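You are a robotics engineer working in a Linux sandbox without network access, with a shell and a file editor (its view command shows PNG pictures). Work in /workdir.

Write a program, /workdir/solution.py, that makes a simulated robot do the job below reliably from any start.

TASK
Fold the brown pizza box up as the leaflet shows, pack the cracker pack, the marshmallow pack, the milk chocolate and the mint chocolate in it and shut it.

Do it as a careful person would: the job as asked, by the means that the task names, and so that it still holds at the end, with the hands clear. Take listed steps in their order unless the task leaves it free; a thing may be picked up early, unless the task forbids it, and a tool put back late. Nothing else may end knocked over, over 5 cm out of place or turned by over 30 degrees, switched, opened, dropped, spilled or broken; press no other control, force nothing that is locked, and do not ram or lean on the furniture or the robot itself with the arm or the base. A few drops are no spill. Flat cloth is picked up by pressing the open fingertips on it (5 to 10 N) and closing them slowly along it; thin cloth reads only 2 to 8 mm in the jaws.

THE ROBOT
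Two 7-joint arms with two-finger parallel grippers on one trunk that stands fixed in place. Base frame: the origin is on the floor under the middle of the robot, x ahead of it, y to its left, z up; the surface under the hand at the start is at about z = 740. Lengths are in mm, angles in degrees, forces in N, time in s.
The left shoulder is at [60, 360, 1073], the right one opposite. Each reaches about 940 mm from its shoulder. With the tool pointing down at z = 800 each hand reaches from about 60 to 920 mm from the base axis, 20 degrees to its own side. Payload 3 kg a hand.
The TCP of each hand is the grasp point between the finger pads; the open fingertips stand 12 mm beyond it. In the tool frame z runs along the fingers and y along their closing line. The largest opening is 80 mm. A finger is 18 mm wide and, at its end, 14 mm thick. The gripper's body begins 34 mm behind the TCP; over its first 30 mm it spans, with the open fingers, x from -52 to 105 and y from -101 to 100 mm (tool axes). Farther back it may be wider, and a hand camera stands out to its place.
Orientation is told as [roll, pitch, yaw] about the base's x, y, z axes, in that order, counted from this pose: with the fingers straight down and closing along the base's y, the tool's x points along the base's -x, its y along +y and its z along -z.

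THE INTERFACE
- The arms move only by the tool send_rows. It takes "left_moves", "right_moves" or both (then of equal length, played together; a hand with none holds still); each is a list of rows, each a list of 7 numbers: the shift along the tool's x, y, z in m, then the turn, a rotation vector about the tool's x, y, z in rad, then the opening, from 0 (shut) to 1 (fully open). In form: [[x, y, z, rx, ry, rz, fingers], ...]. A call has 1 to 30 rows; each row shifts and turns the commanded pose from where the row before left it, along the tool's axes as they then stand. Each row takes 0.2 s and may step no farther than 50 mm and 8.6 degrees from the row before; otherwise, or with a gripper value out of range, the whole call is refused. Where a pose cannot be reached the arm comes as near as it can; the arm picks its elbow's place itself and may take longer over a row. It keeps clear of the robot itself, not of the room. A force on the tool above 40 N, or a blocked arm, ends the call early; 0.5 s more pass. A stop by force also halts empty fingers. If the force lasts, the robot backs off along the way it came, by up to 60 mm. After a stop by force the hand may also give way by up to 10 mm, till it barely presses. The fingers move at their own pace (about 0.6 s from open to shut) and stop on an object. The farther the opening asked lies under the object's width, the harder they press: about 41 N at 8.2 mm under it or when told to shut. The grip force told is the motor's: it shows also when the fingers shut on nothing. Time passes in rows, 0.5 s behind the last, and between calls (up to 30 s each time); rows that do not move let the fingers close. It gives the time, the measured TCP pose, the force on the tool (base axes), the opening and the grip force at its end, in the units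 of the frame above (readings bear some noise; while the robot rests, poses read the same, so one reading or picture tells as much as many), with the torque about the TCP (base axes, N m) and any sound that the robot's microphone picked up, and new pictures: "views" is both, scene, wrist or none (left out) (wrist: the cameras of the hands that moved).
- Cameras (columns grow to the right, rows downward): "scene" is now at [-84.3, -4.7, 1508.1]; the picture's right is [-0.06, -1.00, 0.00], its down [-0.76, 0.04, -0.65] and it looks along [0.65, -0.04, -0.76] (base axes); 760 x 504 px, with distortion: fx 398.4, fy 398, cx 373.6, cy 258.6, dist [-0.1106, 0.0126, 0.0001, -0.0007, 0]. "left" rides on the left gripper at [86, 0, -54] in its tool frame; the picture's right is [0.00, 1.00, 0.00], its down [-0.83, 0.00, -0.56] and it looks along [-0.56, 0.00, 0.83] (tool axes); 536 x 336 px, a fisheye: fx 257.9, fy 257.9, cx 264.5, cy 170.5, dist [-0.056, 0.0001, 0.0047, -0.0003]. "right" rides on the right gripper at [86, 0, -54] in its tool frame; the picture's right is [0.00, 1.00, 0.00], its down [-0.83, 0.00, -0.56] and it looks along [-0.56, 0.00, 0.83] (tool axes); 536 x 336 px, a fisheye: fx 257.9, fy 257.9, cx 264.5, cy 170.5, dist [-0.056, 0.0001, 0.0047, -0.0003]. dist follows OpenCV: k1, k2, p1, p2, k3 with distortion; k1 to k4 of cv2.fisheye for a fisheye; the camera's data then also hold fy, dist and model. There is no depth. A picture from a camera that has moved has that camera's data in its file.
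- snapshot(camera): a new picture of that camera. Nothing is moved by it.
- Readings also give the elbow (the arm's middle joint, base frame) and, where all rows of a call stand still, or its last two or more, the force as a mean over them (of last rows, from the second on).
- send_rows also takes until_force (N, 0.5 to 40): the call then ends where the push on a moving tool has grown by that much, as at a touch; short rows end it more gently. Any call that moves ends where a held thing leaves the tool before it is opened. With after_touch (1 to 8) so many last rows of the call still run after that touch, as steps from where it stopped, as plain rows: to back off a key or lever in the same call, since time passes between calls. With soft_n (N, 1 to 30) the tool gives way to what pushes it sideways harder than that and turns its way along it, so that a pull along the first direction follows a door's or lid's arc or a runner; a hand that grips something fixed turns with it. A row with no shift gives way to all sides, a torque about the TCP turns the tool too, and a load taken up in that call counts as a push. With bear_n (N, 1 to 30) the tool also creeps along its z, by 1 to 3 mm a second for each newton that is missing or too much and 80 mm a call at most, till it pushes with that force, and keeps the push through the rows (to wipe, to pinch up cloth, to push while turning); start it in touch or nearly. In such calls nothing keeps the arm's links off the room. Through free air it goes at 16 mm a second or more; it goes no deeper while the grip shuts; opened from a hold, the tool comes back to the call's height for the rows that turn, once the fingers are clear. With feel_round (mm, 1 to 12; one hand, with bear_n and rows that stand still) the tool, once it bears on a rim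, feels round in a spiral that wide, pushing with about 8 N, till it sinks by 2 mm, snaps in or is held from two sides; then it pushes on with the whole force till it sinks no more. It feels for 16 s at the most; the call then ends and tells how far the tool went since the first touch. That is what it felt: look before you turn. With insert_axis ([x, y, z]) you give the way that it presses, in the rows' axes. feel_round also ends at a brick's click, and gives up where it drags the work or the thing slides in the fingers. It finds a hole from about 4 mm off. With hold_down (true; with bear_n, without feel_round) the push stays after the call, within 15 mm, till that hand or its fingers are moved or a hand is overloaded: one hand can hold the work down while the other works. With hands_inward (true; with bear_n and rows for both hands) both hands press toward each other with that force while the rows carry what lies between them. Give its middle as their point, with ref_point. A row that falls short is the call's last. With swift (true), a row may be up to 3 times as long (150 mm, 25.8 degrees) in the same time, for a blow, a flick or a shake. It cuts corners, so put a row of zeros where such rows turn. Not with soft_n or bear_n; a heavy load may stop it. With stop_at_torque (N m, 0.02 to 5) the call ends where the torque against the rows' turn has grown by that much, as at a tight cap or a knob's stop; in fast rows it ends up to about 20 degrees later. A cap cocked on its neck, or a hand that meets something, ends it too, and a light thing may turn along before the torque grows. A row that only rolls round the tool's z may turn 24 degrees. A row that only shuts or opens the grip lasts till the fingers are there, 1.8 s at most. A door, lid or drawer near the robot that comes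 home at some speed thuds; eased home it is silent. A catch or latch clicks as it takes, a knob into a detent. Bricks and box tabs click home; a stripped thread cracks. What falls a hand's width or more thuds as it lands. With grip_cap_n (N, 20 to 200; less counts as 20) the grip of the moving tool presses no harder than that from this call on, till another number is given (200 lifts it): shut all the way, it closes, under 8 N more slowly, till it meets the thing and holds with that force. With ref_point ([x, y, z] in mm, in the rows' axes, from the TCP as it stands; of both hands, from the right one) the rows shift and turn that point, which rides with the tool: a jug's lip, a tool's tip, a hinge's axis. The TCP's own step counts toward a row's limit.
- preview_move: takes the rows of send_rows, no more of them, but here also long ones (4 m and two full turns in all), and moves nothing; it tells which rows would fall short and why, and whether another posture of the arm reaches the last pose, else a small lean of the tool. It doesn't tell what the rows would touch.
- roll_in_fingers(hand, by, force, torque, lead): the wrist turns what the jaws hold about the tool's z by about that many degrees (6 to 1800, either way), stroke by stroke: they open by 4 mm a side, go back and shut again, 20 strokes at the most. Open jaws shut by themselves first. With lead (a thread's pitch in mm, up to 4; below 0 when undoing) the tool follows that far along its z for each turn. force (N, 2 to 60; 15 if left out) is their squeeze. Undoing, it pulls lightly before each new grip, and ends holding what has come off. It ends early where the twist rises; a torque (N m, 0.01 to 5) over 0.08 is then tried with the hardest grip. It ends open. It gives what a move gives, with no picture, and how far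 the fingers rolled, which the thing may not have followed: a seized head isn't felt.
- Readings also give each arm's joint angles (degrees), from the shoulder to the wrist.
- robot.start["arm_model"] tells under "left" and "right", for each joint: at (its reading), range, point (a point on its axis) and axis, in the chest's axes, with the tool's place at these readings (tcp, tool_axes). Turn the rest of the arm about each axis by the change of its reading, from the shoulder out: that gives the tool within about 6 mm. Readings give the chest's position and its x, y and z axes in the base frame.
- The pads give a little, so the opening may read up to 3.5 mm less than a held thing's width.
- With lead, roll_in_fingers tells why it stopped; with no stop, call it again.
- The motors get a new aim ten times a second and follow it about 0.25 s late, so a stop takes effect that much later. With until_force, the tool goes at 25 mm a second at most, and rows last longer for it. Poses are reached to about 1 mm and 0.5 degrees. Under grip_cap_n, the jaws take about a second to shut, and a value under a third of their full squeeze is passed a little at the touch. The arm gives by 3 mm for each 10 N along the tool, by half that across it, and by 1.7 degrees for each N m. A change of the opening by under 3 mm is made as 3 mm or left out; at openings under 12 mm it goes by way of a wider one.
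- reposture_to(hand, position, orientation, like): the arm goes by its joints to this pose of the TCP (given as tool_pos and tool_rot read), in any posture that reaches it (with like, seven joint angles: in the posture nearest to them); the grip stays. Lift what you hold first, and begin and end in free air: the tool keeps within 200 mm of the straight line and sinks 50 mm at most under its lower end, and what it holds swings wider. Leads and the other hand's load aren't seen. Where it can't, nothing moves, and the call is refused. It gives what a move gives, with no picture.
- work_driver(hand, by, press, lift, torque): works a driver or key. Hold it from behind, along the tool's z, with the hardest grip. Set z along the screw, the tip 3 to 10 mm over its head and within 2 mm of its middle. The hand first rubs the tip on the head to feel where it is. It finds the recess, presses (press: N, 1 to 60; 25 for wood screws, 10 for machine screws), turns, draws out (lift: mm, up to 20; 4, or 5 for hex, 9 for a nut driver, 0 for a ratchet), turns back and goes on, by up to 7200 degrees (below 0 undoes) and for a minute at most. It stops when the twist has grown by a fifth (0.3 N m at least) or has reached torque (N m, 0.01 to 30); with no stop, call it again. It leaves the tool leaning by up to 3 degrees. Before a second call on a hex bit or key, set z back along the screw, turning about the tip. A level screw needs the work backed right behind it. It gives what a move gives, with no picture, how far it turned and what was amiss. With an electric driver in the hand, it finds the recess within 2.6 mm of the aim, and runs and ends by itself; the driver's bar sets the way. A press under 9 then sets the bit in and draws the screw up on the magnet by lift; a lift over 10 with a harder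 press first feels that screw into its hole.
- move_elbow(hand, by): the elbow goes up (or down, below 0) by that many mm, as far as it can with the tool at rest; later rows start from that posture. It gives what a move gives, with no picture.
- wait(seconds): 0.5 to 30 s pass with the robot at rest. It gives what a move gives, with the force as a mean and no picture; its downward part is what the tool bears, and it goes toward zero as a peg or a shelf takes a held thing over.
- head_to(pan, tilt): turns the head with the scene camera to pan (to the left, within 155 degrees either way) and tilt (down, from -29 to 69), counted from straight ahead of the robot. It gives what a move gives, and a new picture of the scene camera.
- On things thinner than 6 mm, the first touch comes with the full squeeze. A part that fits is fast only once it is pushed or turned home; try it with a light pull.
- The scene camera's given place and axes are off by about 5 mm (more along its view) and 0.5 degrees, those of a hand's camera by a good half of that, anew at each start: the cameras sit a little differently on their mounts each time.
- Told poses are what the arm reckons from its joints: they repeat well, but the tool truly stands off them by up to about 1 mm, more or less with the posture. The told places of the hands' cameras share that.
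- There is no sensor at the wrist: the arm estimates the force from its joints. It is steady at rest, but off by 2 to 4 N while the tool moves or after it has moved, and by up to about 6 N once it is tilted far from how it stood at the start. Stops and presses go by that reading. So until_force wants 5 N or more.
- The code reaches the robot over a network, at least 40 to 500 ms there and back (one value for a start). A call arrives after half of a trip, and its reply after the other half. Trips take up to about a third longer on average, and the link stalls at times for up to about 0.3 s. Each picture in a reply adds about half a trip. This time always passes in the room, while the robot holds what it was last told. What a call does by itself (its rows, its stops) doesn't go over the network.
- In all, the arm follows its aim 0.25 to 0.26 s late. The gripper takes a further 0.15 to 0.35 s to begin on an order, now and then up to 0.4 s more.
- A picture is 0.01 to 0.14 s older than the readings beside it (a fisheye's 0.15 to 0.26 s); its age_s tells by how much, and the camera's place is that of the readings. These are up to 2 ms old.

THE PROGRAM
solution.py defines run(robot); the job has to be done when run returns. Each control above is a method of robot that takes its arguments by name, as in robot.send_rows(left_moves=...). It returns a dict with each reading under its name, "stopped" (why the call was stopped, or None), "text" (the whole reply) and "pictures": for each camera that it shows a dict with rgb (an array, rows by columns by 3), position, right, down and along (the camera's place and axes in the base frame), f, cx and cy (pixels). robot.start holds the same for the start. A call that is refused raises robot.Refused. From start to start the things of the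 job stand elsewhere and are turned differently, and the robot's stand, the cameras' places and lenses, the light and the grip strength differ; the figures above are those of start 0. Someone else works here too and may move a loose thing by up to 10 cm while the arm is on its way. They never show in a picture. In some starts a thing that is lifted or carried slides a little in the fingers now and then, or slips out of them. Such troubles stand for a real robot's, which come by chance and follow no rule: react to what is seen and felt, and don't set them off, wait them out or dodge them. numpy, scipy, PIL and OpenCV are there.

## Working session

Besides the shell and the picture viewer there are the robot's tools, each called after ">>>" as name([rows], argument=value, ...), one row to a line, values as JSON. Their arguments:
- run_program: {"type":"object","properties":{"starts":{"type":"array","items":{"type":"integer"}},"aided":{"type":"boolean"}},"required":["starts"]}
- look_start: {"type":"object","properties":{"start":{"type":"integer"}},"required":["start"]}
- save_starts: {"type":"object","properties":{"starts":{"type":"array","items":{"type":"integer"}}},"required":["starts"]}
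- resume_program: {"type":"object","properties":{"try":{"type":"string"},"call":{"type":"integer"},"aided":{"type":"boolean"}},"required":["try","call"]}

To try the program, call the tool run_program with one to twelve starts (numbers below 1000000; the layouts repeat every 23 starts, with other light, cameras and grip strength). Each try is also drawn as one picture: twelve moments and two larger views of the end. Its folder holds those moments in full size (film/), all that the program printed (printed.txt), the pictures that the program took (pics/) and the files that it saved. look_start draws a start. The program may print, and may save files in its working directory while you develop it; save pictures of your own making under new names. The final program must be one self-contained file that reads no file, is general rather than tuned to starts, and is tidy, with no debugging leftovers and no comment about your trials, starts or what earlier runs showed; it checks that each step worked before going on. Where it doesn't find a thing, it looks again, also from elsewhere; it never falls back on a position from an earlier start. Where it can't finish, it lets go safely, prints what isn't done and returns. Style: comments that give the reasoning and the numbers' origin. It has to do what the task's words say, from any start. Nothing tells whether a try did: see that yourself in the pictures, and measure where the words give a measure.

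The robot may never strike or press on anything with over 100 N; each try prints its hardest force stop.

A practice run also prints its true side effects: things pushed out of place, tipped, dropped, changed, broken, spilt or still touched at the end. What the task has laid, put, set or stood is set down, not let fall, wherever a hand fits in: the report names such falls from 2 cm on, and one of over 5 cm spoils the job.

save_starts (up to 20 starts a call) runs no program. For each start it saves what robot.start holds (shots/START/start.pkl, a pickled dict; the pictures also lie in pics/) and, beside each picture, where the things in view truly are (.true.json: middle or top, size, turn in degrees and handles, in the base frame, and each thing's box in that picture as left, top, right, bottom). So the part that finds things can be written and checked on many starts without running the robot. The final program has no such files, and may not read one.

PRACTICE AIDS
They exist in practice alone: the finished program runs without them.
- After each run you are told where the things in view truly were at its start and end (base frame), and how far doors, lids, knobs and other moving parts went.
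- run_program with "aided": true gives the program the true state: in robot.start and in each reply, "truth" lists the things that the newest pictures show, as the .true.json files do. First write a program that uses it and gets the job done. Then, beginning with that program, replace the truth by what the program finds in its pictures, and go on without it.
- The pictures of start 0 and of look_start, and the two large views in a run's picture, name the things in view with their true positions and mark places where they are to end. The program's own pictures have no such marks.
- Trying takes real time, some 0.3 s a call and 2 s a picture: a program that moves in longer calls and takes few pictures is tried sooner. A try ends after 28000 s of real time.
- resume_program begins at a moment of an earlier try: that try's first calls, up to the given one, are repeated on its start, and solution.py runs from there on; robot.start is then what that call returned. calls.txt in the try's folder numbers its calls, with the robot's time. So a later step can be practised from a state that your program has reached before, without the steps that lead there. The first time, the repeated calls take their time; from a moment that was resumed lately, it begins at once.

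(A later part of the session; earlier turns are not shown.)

>>> run_program(starts=[110,111,112,113,114,115,116,117], aided=true)

```text
start 110: the program ran to its end; ended at 857 s after 434 calls; force stops 0; side effects: none; picture: runs/067_start110/film.png
truly, at the start (base frame, mm): brown pizza box middle [520.0, -98.0, 741.0], turned -119.0 degrees; cracker pack middle [846.0, -132.0, 751.0], turned 85.0 degrees; brown pizza box inside top [522.0, -99.0, 743.0], turned -119.0 degrees; marshmallow pack middle [788.0, 67.0, 752.0], turned 109.0 degrees; milk chocolate middle [681.0, 112.0, 748.0], turned -134.0 degrees; mint chocolate middle [764.0, 191.0, 748.0], turned 143.0 degrees; brown pizza box lid middle [705.0, -201.0, 741.0], turned to 0.0 degrees (shut 90.0, open 0.0); brown pizza box right lid wing middle [662.0, -284.0, 741.0], turned to 0.0 degrees (shut 90.0, open 0.0); brown pizza box back wall middle [615.0, -151.0, 741.0], turned to -0.0 degrees (shut 90.0, open 0.0); brown pizza box right back ear middle [564.0, -240.0, 741.0], turned to 0.0 degrees (shut 90.0, open 0.0); brown pizza box left lid wing middle [753.0, -121.0, 741.0], turned to 0.0 degrees (shut 90.0, open 0.0); brown pizza box lid flap middle [790.0, -249.0, 741.0], turned to 0.0 degrees (shut 90.0, open 0.0); brown pizza box left back ear middle [664.0, -61.0, 741.0], turned to 0.0 degrees (shut 90.0, open 0.0); brown pizza box right side middle [470.0, -188.0, 741.0], turned to 0.0 degrees (shut 90.0, open 0.0); brown pizza box left front ear middle [475.0, 46.0, 741.0], turned to -0.0 degrees (shut 90.0, open 0.0); brown pizza box left side middle [571.0, -8.0, 741.0], turned to 0.0 degrees (shut 90.0, open 0.0)
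truly, at the end (base frame, mm): brown pizza box inside top [472.0, -117.0, 743.0], turned -89.0 degrees; brown pizza box right lid wing middle [476.0, -192.0, 769.0], turned to 88.6 degrees (shut 90.0, open 0.0); brown pizza box right side middle [472.0, -196.0, 766.0], turned to 89.4 degrees (shut 90.0, open 0.0); brown pizza box lid middle [478.0, -117.0, 788.0], turned to 93.8 degrees (shut 90.0, open 0.0); brown pizza box wall top middle [390.0, -118.0, 790.0], turned to 84.7 degrees (shut 90.0, open 0.0); brown pizza box lid flap middle [398.0, -118.0, 766.0], turned to 85.8 degrees (shut 90.0, open 0.0); brown pizza box inner wall middle [393.0, -118.0, 766.0], turned to 94.4 degrees (shut 90.0, open 0.0); brown pizza box front wall middle [386.0, -118.0, 766.0], turned to 89.4 degrees (shut 90.0, open 0.0); brown pizza box back wall middle [556.0, -116.0, 766.0], turned to 87.4 degrees (shut 90.0, open 0.0); brown pizza box left lid wing middle [474.0, -42.0, 769.0], turned to 88.3 degrees (shut 90.0, open 0.0)
truly, parts that move: brown pizza box lid turns from 90 (shut) to 0 (open) degrees: 0 at the start, -1.2 to 93.8 on the way, 93.8 at the end; brown pizza box right lid wing turns from 90 (shut) to 0 (open) degrees: 0 at the start, 0 to 155.8 on the way, 88.6 at the end; brown pizza box back wall turns from 90 (shut) to 0 (open) degrees: -0 at the start, -1.2 to 90.5 on the way, 87.4 at the end; brown pizza box right back ear turns from 90 (shut) to 0 (open) degrees: 0 at the start, -7 to 148.2 on the way, 89.6 at the end; brown pizza box left lid wing turns from 90 (shut) to 0 (open) degrees: 0 at the start, 0 to 154.4 on the way, 88.3 at the end; brown pizza box lid flap turns from 90 (shut) to 0 (open) degrees: 0 at the start, 0 to 98 on the way, 85.8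 at the end; brown pizza box left back ear turns from 90 (shut) to 0 (open) degrees: 0 at the start, -9.1 to 147.8 on the way, 89.6 at the end; brown pizza box right side turns from 90 (shut) to 0 (open) degrees: 0 at the start, 0 to 139.5 on the way, 89.4 at the end
survey 13 t20; set_out 81 t138; fold_sides 112 t217; fold_ears 146 t286; 178 ['roll_in'] stopped in row 4 (left hand): the held thing left the tool; 
fold_front 198 t389; fold_wings 283 t562; fold_flap 322 t634; pack 389 t761; shut 430 t845; The box is folded, packed and shut.
let_go 432 t850;

start 111: the program ran to its end; ended at 838 s after 414 calls; force stops 0; side effects: none; picture: runs/067_start111/film.png
truly, at the start (base frame, mm): brown pizza box middle [576.0, -84.0, 741.0], turned -153.0 degrees; cracker pack middle [849.0, -59.0, 751.0], turned 86.0 degrees; brown pizza box inside top [577.0, -85.0, 743.0], turned -153.0 degrees; marshmallow pack middle [901.0, 101.0, 752.0], turned 98.0 degrees; milk chocolate middle [773.0, 41.0, 748.0], turned -148.0 degrees; mint chocolate middle [738.0, 121.0, 748.0], turned -94.0 degrees; brown pizza box right lid wing middle [590.0, -317.0, 741.0], turned to 0.0 degrees (shut 90.0, open 0.0); brown pizza box lid middle [671.0, -272.0, 741.0], turned to 0.0 degrees (shut 90.0, open 0.0); brown pizza box right back ear middle [533.0, -226.0, 741.0], turned to 0.0 degrees (shut 90.0, open 0.0); brown pizza box back wall middle [625.0, -180.0, 741.0], turned to -0.0 degrees (shut 90.0, open 0.0); brown pizza box lid flap middle [716.0, -360.0, 741.0], turned to 0.0 degrees (shut 90.0, open 0.0); brown pizza box left lid wing middle [756.0, -233.0, 741.0], turned to 0.0 degrees (shut 90.0, open 0.0); brown pizza box inner wall middle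 [503.0, 62.0, 741.0], turned to -0.0 degrees (shut 90.0, open 0.0); brown pizza box left front ear middle [618.0, 61.0, 741.0], turned to -0.0 degrees (shut 90.0, open 0.0); brown pizza box wall top middle [515.0, 37.0, 741.0], turned to -0.0 degrees (shut 90.0, open 0.0); brown pizza box right side middle [484.0, -130.0, 741.0], turned to 0.0 degrees (shut 90.0, open 0.0)
truly, at the end (base frame, mm): brown pizza box inside top [474.0, -109.0, 743.0], turned -90.0 degrees; brown pizza box right lid wing middle [477.0, -184.0, 771.0], turned to 88.4 degrees (shut 90.0, open 0.0); brown pizza box right side middle [473.0, -188.0, 766.0], turned to 89.2 degrees (shut 90.0, open 0.0); brown pizza box lid middle [479.0, -109.0, 789.0], turned to 92.7 degrees (shut 90.0, open 0.0); brown pizza box wall top middle [391.0, -109.0, 790.0], turned to 84.7 degrees (shut 90.0, open 0.0); brown pizza box lid flap middle [400.0, -109.0, 770.0], turned to 86.9 degrees (shut 90.0, open 0.0); brown pizza box inner wall middle [395.0, -109.0, 766.0], turned to 94.4 degrees (shut 90.0, open 0.0); brown pizza box front wall middle [388.0, -109.0, 766.0], turned to 89.4 degrees (shut 90.0, open 0.0); brown pizza box back wall middle [558.0, -108.0, 766.0], turned to 87.3 degrees (shut 90.0, open 0.0)
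truly, parts that move: brown pizza box right lid wing turns from 90 (shut) to 0 (open) degrees: 0 at the start, 0 to 153.7 on the way, 88.4 at the end; brown pizza box lid turns from 90 (shut) to 0 (open) degrees: 0 at the start, -1.2 to 92.7 on the way, 92.7 at the end; brown pizza box right back ear turns from 90 (shut) to 0 (open) degrees: 0 at the start, -4.2 to 147.9 on the way, 89.5 at the end; brown pizza box back wall turns from 90 (shut) to 0 (open) degrees: -0 at the start, -1.2 to 90.5 on the way, 87.3 at the end; brown pizza box lid flap turns from 90 (shut) to 0 (open) degrees: 0 at the start, 0 to 104.2 on the way, 86.9 at the end; brown pizza box left lid wing turns from 90 (shut) to 0 (open) degrees: 0 at the start, 0 to 153 on the way, 88.2 at the end; brown pizza box inner wall turns from 90 (shut) to 0 (open) degrees: -0 at the start, -0 to 110.8 on the way, 94.4 at the end; brown pizza box left front ear turns from 90 (shut) to 0 (open) degrees: -0 at the start, -6.8 to 148.3 on the way, 89.6 at the end
survey 13 t20; set_out 109 t197; fold_sides 141 t279; fold_ears 175 t350; 204 ['roll_in'] stopped in row 3 (left hand): the held thing left the tool; 
208 ['roll_in'] stopped in row 4 (left hand): the held thing left the tool; 
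fold_front 228 t460; fold_wings 264 t534; fold_flap 302 t608; pack 369 t741; shut 410 t826; The box is folded, packed and shut.
let_go 412 t831;

start 112: the program ran to its end; ended at 802 s after 375 calls; force stops 0; side effects: none; picture: runs/067_start112/film.png
truly, at the start (base frame, mm): brown pizza box middle [515.0, -88.0, 741.0], turned -141.0 degrees; cracker pack middle [881.0, 86.0, 751.0], turned 104.0 degrees; brown pizza box inside top [516.0, -89.0, 743.0], turned -141.0 degrees; marshmallow pack middle [684.0, 112.0, 752.0], turned -2.0 degrees; milk chocolate middle [775.0, -106.0, 748.0], turned 131.0 degrees; mint chocolate middle [630.0, 191.0, 748.0], turned -158.0 degrees; brown pizza box right lid wing middle [576.0, -313.0, 741.0], turned to 0.0 degrees (shut 90.0, open 0.0); brown pizza box right back ear middle [501.0, -236.0, 741.0], turned to 0.0 degrees (shut 90.0, open 0.0); brown pizza box lid middle [647.0, -253.0, 741.0], turned to 0.0 degrees (shut 90.0, open 0.0); brown pizza box back wall middle [582.0, -172.0, 741.0], turned to -0.0 degrees (shut 90.0, open 0.0); brown pizza box lid flap middle [708.0, -330.0, 741.0], turned to 0.0 degrees (shut 90.0, open 0.0); brown pizza box right side middle [434.0, -152.0, 741.0], turned to 0.0 degrees (shut 90.0, open 0.0); brown pizza box left lid wing middle [721.0, -197.0, 741.0], turned to 0.0 degrees (shut 90.0, open 0.0); brown pizza box left front ear middle [526.0, 62.0, 741.0], turned to -0.0 degrees (shut 90.0, open 0.0); brown pizza box left back ear middle [662.0, -108.0, 741.0], turned to 0.0 degrees (shut 90.0, open 0.0); brown pizza box left side middle [595.0, -23.0, 741.0], turned to 0.0 degrees (shut 90.0, open 0.0)
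truly, at the end (base frame, mm): brown pizza box inside top [432.0, -76.0, 743.0], turned -89.0 degrees; brown pizza box right lid wing middle [435.0, -151.0, 771.0], turned to 88.1 degrees (shut 90.0, open 0.0); brown pizza box right side middle [431.0, -155.0, 766.0], turned to 89.2 degrees (shut 90.0, open 0.0); brown pizza box lid middle [437.0, -76.0, 789.0], turned to 92.7 degrees (shut 90.0, open 0.0); brown pizza box wall top middle [349.0, -77.0, 790.0], turned to 87.8 degrees (shut 90.0, open 0.0); brown pizza box back wall middle [515.0, -75.0, 766.0], turned to 87.3 degrees (shut 90.0, open 0.0); brown pizza box lid flap middle [357.0, -77.0, 770.0], turned to 86.9 degrees (shut 90.0, open 0.0); brown pizza box inner wall middle [353.0, -77.0, 766.0], turned to 91.3 degrees (shut 90.0, open 0.0); brown pizza box front wall middle [346.0, -77.0, 766.0], turned to 89.4 degrees (shut 90.0, open 0.0)
truly, parts that move: brown pizza box right lid wing turns from 90 (shut) to 0 (open) degrees: 0 at the start, 0 to 153.4 on the way, 88.1 at the end; brown pizza box right back ear turns from 90 (shut) to 0 (open) degrees: 0 at the start, -9.7 to 148.1 on the way, 89.4 at the end; brown pizza box lid turns from 90 (shut) to 0 (open) degrees: 0 at the start, -0.7 to 92.7 on the way, 92.7 at the end; brown pizza box back wall turns from 90 (shut) to 0 (open) degrees: -0 at the start, -1.3 to 90.5 on the way, 87.3 at the end; brown pizza box lid flap turns from 90 (shut) to 0 (open) degrees: 0 at the start, 0 to 103.4 on the way, 86.9 at the end; brown pizza box right side turns from 90 (shut) to 0 (open) degrees: 0 at the start, 0 to 140.8 on the way, 89.2 at the end; brown pizza box left lid wing turns from 90 (shut) to 0 (open) degrees: 0 at the start, 0 to 153.1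 on the way, 88.1 at the end; brown pizza box left front ear turns from 90 (shut) to 0 (open) degrees: -0 at the start, -6.7 to 148.1 on the way, 89.6 at the end
survey 13 t21; 62 ['look']  (row 11: the arm would meet the other arm; short by 5.0 mm and 1.0 degrees)
63 ['look']   (row 1: the arm would meet the other arm; short by 6.0 mm and 1.0 degrees)
set_out 82 t161; fold_sides 113 t244; fold_ears 147 t320; 179 ['roll_in'] stopped in row 4 (left hand): the held thing left the tool; 
fold_front 192 t417; fold_wings 227 t494; fold_flap 263 t566; pack 330 t703; shut 371 t790; The box is folded, packed and shut.
let_go 373 t795;

start 113: the program ran to its end; ended at 1155 s after 505 calls; force stops 3, the hardest at 42 N; side effects: none; picture: runs/067_start113/film.png
truly, at the start (base frame, mm): brown pizza box middle [571.0, -134.0, 741.0], turned -151.0 degrees; cracker pack middle [923.0, -175.0, 751.0], turned 149.0 degrees; brown pizza box inside top [572.0, -135.0, 743.0], turned -151.0 degrees; marshmallow pack middle [798.0, 60.0, 752.0], turned 1.0 degrees; milk chocolate middle [748.0, -65.0, 748.0], turned -34.0 degrees; mint chocolate middle [663.0, 90.0, 748.0], turned -174.0 degrees; brown pizza box right back ear middle [533.0, -278.0, 741.0], turned to 0.0 degrees (shut 90.0, open 0.0); brown pizza box back wall middle [623.0, -229.0, 741.0], turned to -0.0 degrees (shut 90.0, open 0.0); brown pizza box right lid wing middle [593.0, -367.0, 741.0], turned to 0.0 degrees (shut 90.0, open 0.0); brown pizza box inner wall middle [492.0, 9.0, 741.0], turned to -0.0 degrees (shut 90.0, open 0.0); brown pizza box left front ear middle [608.0, 12.0, 741.0], turned to -0.0 degrees (shut 90.0, open 0.0); brown pizza box right side middle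 [480.0, -184.0, 741.0], turned to -0.0 degrees (shut 90.0, open 0.0); brown pizza box lid middle [673.0, -319.0, 741.0], turned to 0.0 degrees (shut 90.0, open 0.0); brown pizza box wall top middle [505.0, -15.0, 741.0], turned to -0.0 degrees (shut 90.0, open 0.0); brown pizza box front wall middle [519.0, -39.0, 741.0], turned to -0.0 degrees (shut 90.0, open 0.0); brown pizza box left back ear middle [713.0, -179.0, 741.0], turned to 0.0 degrees (shut 90.0, open 0.0)
truly, at the end (base frame, mm): brown pizza box inside top [509.0, -148.0, 743.0], turned -89.0 degrees; brown pizza box right lid wing middle [512.0, -223.0, 769.0], turned to 88.5 degrees (shut 90.0, open 0.0); brown pizza box right side middle [508.0, -227.0, 766.0], turned to 89.4 degrees (shut 90.0, open 0.0); brown pizza box wall top middle [426.0, -149.0, 790.0], turned to 87.7 degrees (shut 90.0, open 0.0); brown pizza box lid middle [514.0, -148.0, 788.0], turned to 93.8 degrees (shut 90.0, open 0.0); brown pizza box lid flap middle [434.0, -149.0, 767.0], turned to 85.9 degrees (shut 90.0, open 0.0); brown pizza box inner wall middle [430.0, -149.0, 766.0], turned to 91.4 degrees (shut 90.0, open 0.0); brown pizza box front wall middle [423.0, -149.0, 766.0], turned to 89.4 degrees (shut 90.0, open 0.0); brown pizza box back wall middle [592.0, -147.0, 766.0], turned to 87.4 degrees (shut 90.0, open 0.0); brown pizza box left lid wing middle [511.0, -73.0, 769.0], turned to 88.8 degrees (shut 90.0, open 0.0); brown pizza box left side middle [506.0, -69.0, 766.0], turned to 89.4 degrees (shut 90.0, open 0.0)
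truly, parts that move: brown pizza box right back ear turns from 90 (shut) to 0 (open) degrees: 0 at the start, -6.8 to 148 on the way, 89.5 at the end; brown pizza box back wall turns from 90 (shut) to 0 (open) degrees: -0 at the start, -1.8 to 90.5 on the way, 87.4 at the end; brown pizza box right lid wing turns from 90 (shut) to 0 (open) degrees: 0 at the start, 0 to 153.5 on the way, 88.5 at the end; brown pizza box inner wall turns from 90 (shut) to 0 (open) degrees: -0 at the start, -0.3 to 103.9 on the way, 91.4 at the end; brown pizza box left front ear turns from 90 (shut) to 0 (open) degrees: -0 at the start, -7.6 to 147.9 on the way, 89.6 at the end; brown pizza box right side turns from 90 (shut) to 0 (open) degrees: -0 at the start, -0 to 139.1 on the way, 89.4 at the end; brown pizza box lid turns from 90 (shut) to 0 (open) degrees: 0 at the start, -1.1 to 93.8 on the way, 93.8 at the end; brown pizza box wall top turns from 90 (shut) to 0 (open) degrees: -0 at the start, -0.2 to 98.2 on the way, 87.7 at the end
survey 13 t25; set_out 128 t263; 149 ['push_over'] stopped in row 29 (right hand): the force on the tool passed
150 ['push_over'] stopped in row 6 (right hand): the force on the tool passed 
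151 ['push_over'] stopped in row 6 (right hand): the force on the tool passed 
Letting go, since stopped in row 6 (right hand): the force on the tool passed its limit at 42 N (the readings are from after the stop); the commanded pose is now the measured one.
fold_sides 177 t395; fold_ears 211 t478; 243 ['roll_in'] stopped in row 4 (left hand): the held thing left the tool; 
fold_front 256 t588; fold_wings 291 t674; fold_flap 329 t761; 337 ['lay_in'] stopped in row 6 (left hand): the held thing left the tool; 
The cracker pack slipped out.
409 ['lay_in'] stopped in row 10 (left hand): the held thing left the tool;
The mint chocolate slipped out.
pack 460 t1042; shut 501 t1142; The box is folded, packed and shut.
let_go 503 t1148;

start 114: the program ran to its end; ended at 758 s after 377 calls; force stops 0; side effects: none; picture: runs/067_start114/film.png
truly, at the start (base frame, mm): brown pizza box middle [506.0, -189.0, 741.0], turned -77.0 degrees; cracker pack middle [815.0, 28.0, 751.0], turned -123.0 degrees; brown pizza box inside top [508.0, -188.0, 743.0], turned -77.0 degrees; marshmallow pack middle [588.0, 152.0, 752.0], turned 50.0 degrees; milk chocolate middle [459.0, 90.0, 748.0], turned 104.0 degrees; mint chocolate middle [579.0, 8.0, 748.0], turned -9.0 degrees; brown pizza box right side middle [529.0, -289.0, 741.0], turned to -0.0 degrees (shut 90.0, open 0.0); brown pizza box right back ear middle [634.0, -266.0, 741.0], turned to 0.0 degrees (shut 90.0, open 0.0); brown pizza box back wall middle [612.0, -165.0, 741.0], turned to -0.0 degrees (shut 90.0, open 0.0); brown pizza box right front ear middle [421.0, -313.0, 741.0], turned to -0.0 degrees (shut 90.0, open 0.0); brown pizza box front wall middle [401.0, -212.0, 741.0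], turned to -0.0 degrees (shut 90.0, open 0.0); brown pizza box right lid wing middle [736.0, -233.0, 741.0], turned to 0.0 degrees (shut 90.0, open 0.0); brown pizza box left back ear middle [589.0, -65.0, 741.0], turned to 0.0 degrees (shut 90.0, open 0.0); brown pizza box wall top middle [374.0, -218.0, 741.0], turned to -0.0 degrees (shut 90.0, open 0.0); brown pizza box left lid wing middle [695.0, -51.0, 741.0], turned to 0.0 degrees (shut 90.0, open 0.0); brown pizza box lid middle [712.0, -143.0, 741.0], turned to 0.0 degrees (shut 90.0, open 0.0)
truly, at the end (base frame, mm): brown pizza box inside top [487.0, -129.0, 743.0], turned -89.0 degrees; brown pizza box right lid wing middle [491.0, -204.0, 769.0], turned to 89.7 degrees (shut 90.0, open 0.0); brown pizza box right side middle [487.0, -208.0, 766.0], turned to 89.4 degrees (shut 90.0, open 0.0); brown pizza box lid middle [493.0, -129.0, 788.0], turned to 93.6 degrees (shut 90.0, open 0.0); brown pizza box wall top middle [404.0, -130.0, 790.0], turned to 85.5 degrees (shut 90.0, open 0.0); brown pizza box lid flap middle [413.0, -130.0, 767.0], turned to 86.0 degrees (shut 90.0, open 0.0); brown pizza box inner wall middle [408.0, -130.0, 766.0], turned to 93.6 degrees (shut 90.0, open 0.0); brown pizza box front wall middle [401.0, -130.0, 766.0], turned to 89.4 degrees (shut 90.0, open 0.0); brown pizza box back wall middle [571.0, -128.0, 766.0], turned to 87.4 degrees (shut 90.0, open 0.0); brown pizza box left lid wing middle [489.0, -54.0, 769.0], turned to 88.4 degrees (shut 90.0, open 0.0); brown pizza box left side middle [484.0, -50.0, 766.0], turned to 89.4 degrees (shut 90.0, open 0.0)
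truly, parts that move: brown pizza box right side turns from 90 (shut) to 0 (open) degrees: -0 at the start, -0 to 138.9 on the way, 89.4 at the end; brown pizza box right back ear turns from 90 (shut) to 0 (open) degrees: 0 at the start, -6.5 to 148.3 on the way, 89.5 at the end; brown pizza box back wall turns from 90 (shut) to 0 (open) degrees: -0 at the start, -1.1 to 90.5 on the way, 87.4 at the end; brown pizza box right front ear turns from 90 (shut) to 0 (open) degrees: -0 at the start, -6.3 to 148.2 on the way, 89.6 at the end; brown pizza box front wall turns from 90 (shut) to 0 (open) degrees: -0 at the start, -0 to 91.3 on the way, 89.4 at the end; brown pizza box right lid wing turns from 90 (shut) to 0 (open) degrees: 0 at the start, 0 to 156.5 on the way, 89.7 at the end; brown pizza box left back ear turns from 90 (shut) to 0 (open) degrees: 0 at the start, -7.6 to 148.4 on the way, 89.5 at the end; brown pizza box wall top turns from 90 (shut) to 0 (open) degrees: -0 at the start, -0 to 98.6 on the way, 85.5 at the end
survey 13 t21; set_out 65 t119; fold_sides 98 t201; fold_ears 132 t272; 163 ['roll_in'] stopped in row 3 (left hand): the held thing left the tool; 
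165 ['roll_in'] stopped in row 4 (left hand): the held thing left the tool; 
fold_front 178 t367; fold_wings 215 t442; fold_flap 252 t513; pack 332 t660; shut 373 t746; The box is folded, packed and shut.
let_go 375 t751;

start 115: the program ran to its end; ended at 790 s after 389 calls; force stops 0; side effects: none; picture: runs/067_start115/film.png
truly, at the start (base frame, mm): brown pizza box middle [485.0, -107.0, 741.0], turned -136.0 degrees; cracker pack middle [808.0, 79.0, 751.0], turned 35.0 degrees; brown pizza box inside top [486.0, -109.0, 743.0], turned -136.0 degrees; marshmallow pack middle [543.0, 141.0, 752.0], turned 55.0 degrees; milk chocolate middle [708.0, 164.0, 748.0], turned 4.0 degrees; mint chocolate middle [578.0, 51.0, 748.0], turned -13.0 degrees; brown pizza box back wall middle [560.0, -186.0, 741.0], turned to -0.0 degrees (shut 90.0, open 0.0); brown pizza box left back ear middle [634.0, -114.0, 741.0], turned to 0.0 degrees (shut 90.0, open 0.0); brown pizza box lid middle [631.0, -260.0, 741.0], turned to 0.0 degrees (shut 90.0, open 0.0); brown pizza box right back ear middle [485.0, -256.0, 741.0], turned to 0.0 degrees (shut 90.0, open 0.0); brown pizza box left lid wing middle [700.0, -198.0, 741.0], turned to 0.0 degrees (shut 90.0, open 0.0); brown pizza box left side middle [559.0, -36.0, 741.0], turned to 0.0 degrees (shut 90.0, open 0.0); brown pizza box right lid wing middle [566.0, -327.0, 741.0], turned to 0.0 degrees (shut 90.0, open 0.0); brown pizza box right side middle [410.0, -179.0, 741.0], turned to 0.0 degrees (shut 90.0, open 0.0); brown pizza box lid flap middle [699.0, -331.0, 741.0], turned to 0.0 degrees (shut 90.0, open 0.0); brown pizza box front wall middle [410.0, -29.0, 741.0], turned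 to -0.0 degrees (shut 90.0, open 0.0)
truly, at the end (base frame, mm): brown pizza box inside top [437.0, -80.0, 743.0], turned -89.0 degrees; brown pizza box right lid wing middle [440.0, -155.0, 770.0], turned to 88.1 degrees (shut 90.0, open 0.0); brown pizza box right side middle [436.0, -159.0, 766.0], turned to 89.3 degrees (shut 90.0, open 0.0); brown pizza box lid middle [442.0, -80.0, 788.0], turned to 93.4 degrees (shut 90.0, open 0.0); brown pizza box wall top middle [354.0, -81.0, 790.0], turned to 87.7 degrees (shut 90.0, open 0.0); brown pizza box back wall middle [520.0, -79.0, 766.0], turned to 87.4 degrees (shut 90.0, open 0.0); brown pizza box lid flap middle [362.0, -81.0, 768.0], turned to 86.3 degrees (shut 90.0, open 0.0); brown pizza box inner wall middle [358.0, -81.0, 766.0], turned to 91.4 degrees (shut 90.0, open 0.0); brown pizza box front wall middle [351.0, -81.0, 766.0], turned to 89.4 degrees (shut 90.0, open 0.0)
truly, parts that move: brown pizza box back wall turns from 90 (shut) to 0 (open) degrees: -0 at the start, -1.2 to 90.5 on the way, 87.4 at the end; brown pizza box left back ear turns from 90 (shut) to 0 (open) degrees: 0 at the start, -8.7 to 148.2 on the way, 89.5 at the end; brown pizza box lid turns from 90 (shut) to 0 (open) degrees: 0 at the start, -1 to 93.4 on the way, 93.4 at the end; brown pizza box right back ear turns from 90 (shut) to 0 (open) degrees: 0 at the start, -10 to 147.9 on the way, 89.5 at the end; brown pizza box left lid wing turns from 90 (shut) to 0 (open) degrees: 0 at the start, 0 to 152.6 on the way, 87.7 at the end; brown pizza box left side turns from 90 (shut) to 0 (open) degrees: 0 at the start, 0 to 140.3 on the way, 89.3 at the end; brown pizza box right lid wing turns from 90 (shut) to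 0 (open) degrees: 0 at the start, 0 to 153.5 on the way, 88.1 at the end; brown pizza box right side turns from 90 (shut) to 0 (open) degrees: 0 at the start, 0 to 140.9 on the way, 89.3 at the end
survey 13 t21; set_out 94 t165; fold_sides 126 t248; fold_ears 160 t320; 192 ['roll_in'] stopped in row 3 (left hand): the held thing left the tool; 
fold_front 205 t413; fold_wings 241 t488; fold_flap 277 t558; pack 344 t690; shut 385 t777; The box is folded, packed and shut.
let_go 387 t782;

start 116: the program ran to its end; ended at 792 s after 422 calls; force stops 1, the hardest at 40 N; side effects: none; picture: runs/067_start116/film.png
truly, at the start (base frame, mm): brown pizza box middle [545.0, -161.0, 741.0], turned -136.0 degrees; cracker pack middle [886.0, -49.0, 751.0], turned 129.0 degrees; brown pizza box inside top [546.0, -162.0, 743.0], turned -136.0 degrees; marshmallow pack middle [721.0, -16.0, 752.0], turned -139.0 degrees; milk chocolate middle [793.0, -81.0, 748.0], turned -165.0 degrees; mint chocolate middle [739.0, 145.0, 748.0], turned 33.0 degrees; brown pizza box right side middle [471.0, -233.0, 741.0], turned to 0.0 degrees (shut 90.0, open 0.0); brown pizza box right back ear middle [546.0, -310.0, 741.0], turned to 0.0 degrees (shut 90.0, open 0.0); brown pizza box back wall middle [620.0, -239.0, 741.0], turned to -0.0 degrees (shut 90.0, open 0.0); brown pizza box right front ear middle [394.0, -154.0, 741.0], turned to -0.0 degrees (shut 90.0, open 0.0); brown pizza box front wall middle [469.0, -84.0, 741.0], turned to -0.0 degrees (shut 90.0, open 0.0); brown pizza box right lid wing middle [628.0, -379.0, 741.0], turned to 0.0 degrees (shut 90.0, open 0.0); brown pizza box left side middle [618.0, -89.0, 741.0], turned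 to 0.0 degrees (shut 90.0, open 0.0); brown pizza box lid middle [692.0, -312.0, 741.0], turned to 0.0 degrees (shut 90.0, open 0.0); brown pizza box left front ear middle [541.0, -10.0, 741.0], turned to -0.0 degrees (shut 90.0, open 0.0); brown pizza box wall top middle [450.0, -64.0, 741.0], turned to -0.0 degrees (shut 90.0, open 0.0)
truly, at the end (base frame, mm): brown pizza box inside top [484.0, -171.0, 743.0], turned -89.0 degrees; brown pizza box right lid wing middle [488.0, -246.0, 769.0], turned to 88.2 degrees (shut 90.0, open 0.0); brown pizza box right side middle [484.0, -251.0, 766.0], turned to 89.4 degrees (shut 90.0, open 0.0); brown pizza box lid middle [489.0, -171.0, 787.0], turned to 93.8 degrees (shut 90.0, open 0.0); brown pizza box wall top middle [401.0, -173.0, 790.0], turned to 87.6 degrees (shut 90.0, open 0.0); brown pizza box lid flap middle [410.0, -172.0, 766.0], turned to 85.9 degrees (shut 90.0, open 0.0); brown pizza box inner wall middle [405.0, -173.0, 766.0], turned to 91.5 degrees (shut 90.0, open 0.0); brown pizza box front wall middle [398.0, -173.0, 766.0], turned to 89.4 degrees (shut 90.0, open 0.0); brown pizza box back wall middle [568.0, -170.0, 766.0], turned to 87.6 degrees (shut 90.0, open 0.0); brown pizza box left lid wing middle [486.0, -96.0, 769.0], turned to 87.8 degrees (shut 90.0, open 0.0); brown pizza box left side middle [481.0, -92.0, 766.0], turned to 89.5 degrees (shut 90.0, open 0.0)
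truly, parts that move: brown pizza box right side turns from 90 (shut) to 0 (open) degrees: 0 at the start, 0 to 140.7 on the way, 89.4 at the end; brown pizza box right back ear turns from 90 (shut) to 0 (open) degrees: 0 at the start, -9.6 to 147.9 on the way, 89.8 at the end; brown pizza box back wall turns from 90 (shut) to 0 (open) degrees: -0 at the start, -1.2 to 90.5 on the way, 87.6 at the end; brown pizza box right front ear turns from 90 (shut) to 0 (open) degrees: -0 at the start, -9.3 to 148.8 on the way, 89.6 at the end; brown pizza box front wall turns from 90 (shut) to 0 (open) degrees: -0 at the start, -0 to 91.3 on the way, 89.4 at the end; brown pizza box right lid wing turns from 90 (shut) to 0 (open) degrees: 0 at the start, 0 to 154.3 on the way, 88.2 at the end; brown pizza box left side turns from 90 (shut) to 0 (open) degrees: 0 at the start, 0 to 140.1 on the way, 89.5 at the end; brown pizza box lid turns from 90 (shut) to 0 (open) degrees: 0 at the start, -1.1 to 93.8 on the way, 93.8 at the end
survey 13 t18; set_out 96 t162; fold_sides 127 t240; fold_ears 161 t308; 188 ['roll_in'] stopped in row 4 (left hand): the held thing left the tool; 
191 ['roll_in'] stopped in row 4 (left hand): the held thing left the tool; 
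195 ['roll_in'] stopped in row 4 (left hand): the held thing left the tool; 
fold_front 208 t399; 241 ['push_over'] stopped in row 7 (left hand): the force on the tool passed i
fold_wings 255 t485; fold_flap 291 t553; pack 377 t699; shut 418 t781; The box is folded, packed and shut.
let_go 420 t785;

start 117: the program ran to its end; ended at 893 s after 433 calls; force stops 0; side effects: none; picture: runs/067_start117/film.png
truly, at the start (base frame, mm): brown pizza box middle [535.0, -146.0, 741.0], turned -136.0 degrees; cracker pack middle [783.0, -79.0, 751.0], turned -4.0 degrees; brown pizza box inside top [536.0, -147.0, 743.0], turned -136.0 degrees; marshmallow pack middle [698.0, 6.0, 752.0], turned 29.0 degrees; milk chocolate middle [615.0, 118.0, 748.0], turned -40.0 degrees; mint chocolate middle [672.0, 251.0, 748.0], turned -32.0 degrees; brown pizza box right back ear middle [536.0, -295.0, 741.0], turned to 0.0 degrees (shut 90.0, open 0.0); brown pizza box back wall middle [610.0, -223.0, 741.0], turned to -0.0 degrees (shut 90.0, open 0.0); brown pizza box right lid wing middle [617.0, -364.0, 741.0], turned to 0.0 degrees (shut 90.0, open 0.0); brown pizza box lid middle [682.0, -297.0, 741.0], turned to 0.0 degrees (shut 90.0, open 0.0); brown pizza box right side middle [461.0, -218.0, 741.0], turned to 0.0 degrees (shut 90.0, open 0.0); brown pizza box left back ear middle [684.0, -151.0, 741.0], turned to 0.0 degrees (shut 90.0, open 0.0); brown pizza box left lid wing middle [751.0, -235.0, 741.0], turned to 0.0 degrees (shut 90.0, open 0.0); brown pizza box lid flap middle [750.0, -368.0, 741.0], turned to 0.0 degrees (shut 90.0, open 0.0); brown pizza box left side middle [609.0, -74.0, 741.0], turned to 0.0 degrees (shut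 90.0, open 0.0); brown pizza box left front ear middle [532.0, 5.0, 741.0], turned to -0.0 degrees (shut 90.0, open 0.0)
truly, at the end (base frame, mm): brown pizza box inside top [445.0, -77.0, 743.0], turned -90.0 degrees; brown pizza box right side middle [442.0, -156.0, 766.0], turned to 89.4 degrees (shut 90.0, open 0.0); brown pizza box right lid wing middle [447.0, -152.0, 769.0], turned to 88.9 degrees (shut 90.0, open 0.0); brown pizza box lid middle [450.0, -77.0, 788.0], turned to 93.8 degrees (shut 90.0, open 0.0); brown pizza box wall top middle [362.0, -77.0, 790.0], turned to 88.2 degrees (shut 90.0, open 0.0); brown pizza box back wall middle [528.0, -77.0, 766.0], turned to 87.4 degrees (shut 90.0, open 0.0); brown pizza box lid flap middle [370.0, -77.0, 767.0], turned to 85.9 degrees (shut 90.0, open 0.0); brown pizza box inner wall middle [366.0, -77.0, 766.0], turned to 91.0 degrees (shut 90.0, open 0.0); brown pizza box front wall middle [358.0, -77.0, 766.0], turned to 89.4 degrees (shut 90.0, open 0.0)
truly, parts that move: brown pizza box right back ear turns from 90 (shut) to 0 (open) degrees: 0 at the start, -7.3 to 147.8 on the way, 89.5 at the end; brown pizza box back wall turns from 90 (shut) to 0 (open) degrees: -0 at the start, -1.1 to 90.5 on the way, 87.4 at the end; brown pizza box right lid wing turns from 90 (shut) to 0 (open) degrees: 0 at the start, 0 to 155.2 on the way, 88.9 at the end; brown pizza box lid turns from 90 (shut) to 0 (open) degrees: 0 at the start, -1.1 to 93.8 on the way, 93.8 at the end; brown pizza box right side turns from 90 (shut) to 0 (open) degrees: 0 at the start, 0 to 139.6 on the way, 89.4 at the end; brown pizza box left back ear turns from 90 (shut) to 0 (open) degrees: 0 at the start, -9.7 to 148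 on the way, 89.5 at the end; brown pizza box left lid wing turns from 90 (shut) to 0 (open) degrees: 0 at the start, 0 to 154.4 on the way, 88.5 at the end; brown pizza box lid flap turns from 90 (shut) to 0 (open) degrees: 0 at the start, 0 to 99.8 on the way, 85.9 at the end
survey 13 t21; set_out 96 t179; fold_sides 128 t263; fold_ears 162 t337; 195 ['roll_in'] stopped in row 1 (left hand): the held thing left the tool; 
fold_front 207 t433; fold_wings 243 t512; fold_flap 281 t586; 307 ['lay_in'] stopped in row 12 (left hand): the held thing left the tool;
The marshmallow pack slipped out.
pack 388 t792; shut 429 t880; The box is folded, packed and shut.
let_go 431 t885;
```

```bash
cd /workdir; ls; ls dev; cat /tmp/w.sh; /tmp/w.sh 067_start110 | head -120
```

```text
dev
log.txt
pics
runs
shots
solution.py
start0
cal043.pkl
dr.py
dry.py
dryjob.py
e1.py
e10.py
e11.py
e12.py
e13.py
e14.py
e15.py
e16.py
e17.py
e18.py
e19.py
e2.py
e20.py
e21.py
e22.py
e23.py
e24.py
e3.py
e4.py
e5.py
e6.py
e7.py
e8.py
e9.py
ed.py
ft.py
hook.py
k1.py
k2.py
k3.py
kin.py
lib0.py
lib1.py
lib2.py
mk.sh
mkres.py
mont.py
ms.py
p0.py
p0_061.py
p1.py
p1_old.py
p1b.py
p1b_061.py
p2.py
p2_047.py
p3.py
p3_047.py
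p3_049.py
p3_061.py
p4.py
p4_047.py
p4_049.py
p4_053.py
p4_058.py
p4_059.py
p4_061.py
p4_063.py
p4_066.py
res.py
tables.pkl
top.py
tr.sh
viz.py
vt.py
x1.py
x2.py
x3.py
x4.py
x5.py
x6.py
awk '/>> fold_wings/{f=1} f' runs/$1/log.txt | grep -v "snapshot\|>> look\|>> locate\|reposture\|>> measure\|-> \|>> rims_stand\|>> feel\|L1R1\|23[0-9]\] F.*23[0-9]\] F" | sed -E "s/true \{'right back.*'(inner wall|wall top|front wall)': [0-9]+,? ?/true {/; s/ o0.0 / /g; s/est \{.*//" | cut -c1-170
  >> fold_wings
    >> fold_pair wing
      >> keep_place
      >> raise_rims
199 t393 L7R7 | [-125, 225, 72] F[1, 1, 0] | [127, 227, 74] F[0, 1, -2] 
200 t394 L3R3 | [-125, 225, 16] F[2, 0, 0] | [127, 228, 18] F[-1, 0, -2] 
201 t396 L8R8 | [-126, 225, 13] F[2, 0, 4] | [127, 227, 14] F[-1, 2, 1] 
        >> buckle
202 t398 L2R2 | [-124, 225, 13] F[1, 0, 2] | [126, 227, 15] F[-1, 1, -1] 
203 t400 L7R7 | [-121, 226, 13] F[-6, -2, 2] | [123, 227, 15] F[5, 1, -2] 
206 t403 L5R5 | [-121, 226, 20] F[-6, 0, -2] | [123, 228, 21] F[7, 1, -2] 
207 t405 L7R7 | [-121, 227, 19] F[-15, -1, -1] | [123, 228, 21] F[15, 2, -2] 
208 t407 L4R4 | [-120, 228, 19] F[-19, 0, 0] | [123, 229, 21] F[19, 2, -2] 
209 t408 L2R2 | [-120, 228, 19] F[-21, -1, 0] | [122, 229, 21] F[21, 2, -2] 
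      MOVED brown pizza box [478, -79, 742] [477, -98, 752] since 210 tilt 7
211 t413 L20R20 | [-103, 227, 43] F[-12, 0, 0] | [100, 230, 55] F[4, 0, 17] 
      MOVED brown pizza box [477, -98, 752] [468, -91, 742] since 211 tilt 0
212 t415 L6R6 | [-114, 225, 36] F[1, 1, 2] | [116, 227, 37] F[-1, 2, -1] 
213 t416 L3R3 | [-122, 226, 39] F[1, 1, 0] | [123, 227, 40] F[0, 0, -4] 
214 t417 L2R2 | [-127, 226, 36] F[1, 1, 0] | [128, 227, 37] F[0, 0, -2] 
215 t419 L6R6 | [-120, 225, 16] F[-1, 1, 1] | [122, 227, 18] F[0, 1, 0] 
216 t420 L3R3 | [-118, 225, 22] F[1, 0, 0] | [119, 227, 23] F[0, 0, -2] 
        >> push_over left
217 t427 L30 | [-58, 226, 29] F[-1, -1, 2] | [119, 227, 23] F[0, -1, -2] 
218 t428 L3 | [-55, 225, 24] F[-1, 0, 2] | [119, 227, 23] F[0, -1, -2] 
219 t432 wait  | [-55, 225, 24] F[-1, -1, 2] | [119, 227, 23] F[0, -1, -2] 
220 t434 L9 | [-81, 225, 43] F[2, -1, 1] | [119, 227, 23] F[0, 0, -2] 
221 t437 L7 | [-83, 225, 16] F[-1, -1, 2] | [119, 227, 23] F[0, 0, -2] 
        >> push_over right
222 t443 R30 | [-83, 225, 17] F[0, 0, 1] | [60, 227, 30] F[-2, 0, -1] 
223 t444 R3 | [-83, 225, 17] F[0, 0, 1] | [57, 227, 24] F[0, 1, -2] 
224 t448 wait  | [-83, 225, 17] F[-1, 0, 1] | [57, 227, 24] F[-1, 1, -2] 
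225 t451 R9 | [-83, 225, 16] F[-1, 0, 0] | [83, 227, 44] F[-2, 1, -2] 
226 t453 R7 | [-83, 225, 17] F[-1, 0, 0] | [85, 227, 18] F[-1, 2, 0] 
      MOVED brown pizza box [464, -84, 742] [478, -93, 741] since 226 tilt 0
227 t455 L8R8 | [-127, 226, 25] F[2, 1, 0] | [129, 227, 27] F[-1, 1, -1] 
228 t456 L2R2 | [-127, 226, 103] F[1, 1, 1] | [128, 227, 103] F[0, 1, -2] 
234 t460 ['fold_wings'] box [477, -95, -92] err [-2.0, 0.8, 0.5] share [0.57, 0.37] true {} 
      measured left wing 0 q 0.65
      measured right wing 21 q 0.58
      >> keep_place
      >> raise_rims
235 t466 L7R7 | [-127, 226, 73] F[1, 0, 1] | [125, 227, 73] F[-1, 1, -1] 
236 t467 L3R3 | [-126, 226, 17] F[-1, -2, 1] | [125, 227, 18] F[-1, 1, 0] 
237 t470 L8R8 | [-127, 227, 13] F[-1, -1, 2] | [126, 227, 14] F[0, 2, 3] 
238 t471 L3R3 | [-123, 227, 14] F[-1, 0, 1] | [122, 227, 14] F[3, 1, -2] 
239 t472 L2R2 | [-123, 227, 14] F[-1, 0, 1] | [120, 227, 18] F[2, 2, -3] 
        >> push_over right
240 t479 R30 | [-124, 227, 14] F[-4, 0, 0] | [62, 228, 33] F[4, 0, 1] 
241 t480 R4 | [-124, 227, 14] F[-3, -1, 0] | [57, 228, 25] F[3, 2, 2] 
242 t484 wait  | [-124, 227, 14] F[-3, -1, 0] | [57, 228, 25] F[3, 3, 2] 
243 t486 R9 | [-124, 226, 14] F[0, -1, 1] | [82, 227, 43] F[-1, 3, -2] 
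244 t488 R7 | [-124, 226, 14] F[-1, -1, 1] | [85, 227, 16] F[0, 3, -1] 
245 t491 L8R8 | [-128, 227, 25] F[2, 0, -1] | [127, 227, 25] F[0, 2, -3] 
246 t492 L2R2 | [-127, 226, 103] F[0, 0, 2] | [127, 226, 102] F[-1, 1, -1] 
252 t497 ['fold_wings'] box [477, -96, -93] err [-2.4, 0.3, -0.2] share [0.66] true {} 
      measured left wing 0 q 0.63
      measured right wing 87 q 0.57
      >> keep_place
      >> raise_rims
253 t502 L7R7 | [-127, 227, 73] F[1, 1, 1] | [127, 226, 72] F[-2, 0, -1] 
254 t504 L3R3 | [-127, 227, 17] F[0, -1, 1] | [126, 226, 18] F[-1, 3, 1] 
255 t506 L8R8 | [-127, 227, 13] F[1, -1, 2] | [127, 227, 14] F[0, 2, 1] 
256 t508 R6 | [-127, 227, 13] F[0, -2, 4] | [57, 226, 23] F[0, 1, -3] 
257 t510 R6 | [-127, 227, 13] F[0, 0, 3] | [57, 227, 16] F[6, -6, 22] 
        >> buckle
258 t511 L1 | [-126, 227, 13] F[1, -1, 1] | [57, 227, 16] F[6, -6, 22] 
259 t515 L17 | [-122, 230, 14] F[-17, 0, 3] | [60, 229, 16] F[8, -2, 20] 
260 t517 L5 | [-121, 229, 20] F[-14, 2, -2] | [60, 229, 16] F[9, -2, 21] 
261 t519 L7 | [-119, 231, 20] F[-20, 0, -1] | [61, 230, 16] F[11, -2, 22] 
262 t520 L3 | [-117, 231, 20] F[-23, -1, 1] | [63, 230, 16] F[14, -2, 22] 
263 t525 L20 | [-96, 227, 43] F[0, 1, 0] | [60, 230, 16] F[10, 1, 21] 
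264 t527 L6 | [-116, 227, 36] F[2, 1, 2] | [60, 230, 16] F[10, 1, 20] 
265 t528 L3 | [-123, 227, 39] F[2, 0, 0] | [60, 230, 16] F[10, 1, 21] 
266 t529 L2 | [-128, 227, 36] F[1, -1, 2] | [60, 230, 16] F[10, 1, 21] 
267 t531 R7 | [-129, 228, 36] F[1, 0, 0] | [127, 227, 34] F[-1, 2, -2] 
268 t535 R11 | [-128, 227, 36] F[1, -1, 0] | [85, 227, 16] F[0, 1, -2] 
269 t537 L6 | [-122, 228, 17] F[-2, 1, 2] | [86, 227, 15] F[2, 1, -2] 
270 t538 L3 | [-121, 228, 21] F[-3, 2, 0] | [86, 227, 15] F[4, 1, -2] 
        >> push_over left
271 t545 L30 | [-61, 228, 29] F[-5, 1, 5] | [87, 227, 16] F[5, 2, -1] 
272 t546 L3 | [-58, 228, 25] F[-4, 0, 6] | [87, 227, 16] F[5, 2, -1] 
273 t550 wait  | [-58, 228, 25] F[-4, 0, 5] | [87, 227, 16] F[5, 2, 0] 
274 t552 L9 | [-84, 228, 43] F[1, 0, 0] | [85, 227, 16] F[1, 2, -1] 
275 t554 L7 | [-85, 228, 16] F[0, 0, 3] | [85, 227, 16] F[1, 1, 0] 
276 t556 L8R8 | [-128, 228, 25] F[1, 0, -1] | [128, 227, 25] F[-1, 1, -3] 
277 t557 L2R2 | [-128, 228, 102] F[2, 0, -2] | [128, 227, 103] F[1, 1, -4] 
283 t562 ['fold_wings'] box [479, -100, -92] err [-2.3, 0.3, 0.5] share [0.67] true {} 
      measured left wing 84 q 0.56
      measured right wing 87 q 0.6
  >> fold_flap
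284 t568 R6 | [-134, 39, 232] F[1, -1, 1] o79.4 | [69, 230, 212] F[-1, 1, -3] 
    >> clamp
285 t570 L7 | [1, -81, 82] F[1, 0, -1] o30.1 | [69, 230, 212] F[-1, 2, -3] 
286 t571 L4 | [0, -81, 22] F[1, 0, 2] o30.1 | [69, 230, 212] F[-1, 2, -3] 
287 t573 L2 | [1, -80, 22] F[1, -1, 2] o9.1 | [69, 230, 212] F[-1, 2, -3] 
    >> drag
      MOVED brown pizza box [480, -98, 742] [445, -101, 742] since 287 tilt 0
288 t574 L5 | [9, -115, 22] F[-1, 2, 1] o9.4 | [69, 230, 212] F[-1, 2, -3] 
289 t577 R11 | [1, -80, 22] F[0, 1, 1] o9.4 | [0, 307, 144] F[0, 4, -1] 
    >> raise_rims
290 t578 R2 | [1, -81, 22] F[0, 0, 2] o9.1 | [0, 345, 74] F[0, 2, -1] 
291 t580 R3 | [1, -80, 22] F[0, 0, 1] o9.1 | [0, 345, 18] F[0, 3, -1] 
292 t582 R9 | [1, -81, 22] F[0, 0, 1] o9.1 | [1, 345, 14] F[0, 2, 2] 
      >> buckle
293 t583 R2 | [1, -80, 22] F[0, 0, 1] o9.1 | [1, 343, 15] F[-1, 2, -2] 
294 t586 R10 | [1, -81, 22] F[0, -2, 1] o9.1 | [0, 337, 15] F[-1, 6, -2] 
295 t588 R4 | [1, -83, 22] F[0, -5, 2] o9.1 | [1, 335, 16] F[-1, 9, -2] 
296 t589 R2 | [1, -83, 22] F[0, -6, 2] o9.1 | [1, 335, 17] F[-1, 9, -2] 
297 t590 R2 | [2, -84, 22] F[1, -7, 2] o9.1 | [1, 334, 17] F[0, 10, -2] 
298 t591 R5 | [2, -84, 22] F[1, -7, 1] o9.1 | [2, 334, 24] F[0, 9, -3] 
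299 t595 R13 | [2, -88, 22] F[0, -15, 4] o9.4 | [2, 327, 28] F[1, 20, 1] 
300 t596 R6 | [2, -90, 22] F[0, -18, 4] o9.4 | [3, 325, 31] F[0, 25, 3] 
301 t598 R2 | [2, -90, 22] F[0, -18, 4] o9.4 | [3, 324, 32] F[0, 25, 4] 
302 t599 R2 | [2, -90, 22] F[0, -19, 3] o9.4 | [2, 323, 32] F[0, 27, 6] 
303 t603 R20 | [2, -85, 22] F[0, -10, 1] o9.4 | [1, 313, 50] F[1, 9, 5] 
304 t605 R6 | [1, -80, 22] F[1, -1, 1] o9.1 | [0, 333, 37] F[-2, 1, 0] 
305 t606 R3 | [1, -80, 22] F[1, -1, 1] o9.1 | [0, 340, 40] F[-1, 1, -3] 
306 t608 R2 | [1, -80, 22] F[1, -1, 1] o9.1 | [1, 346, 38] F[0, 1, -2] 
307 t609 R6 | [1, -80, 22] F[1, -1, 1] o9.1 | [1, 339, 18] F[-1, 2, -1] 
```

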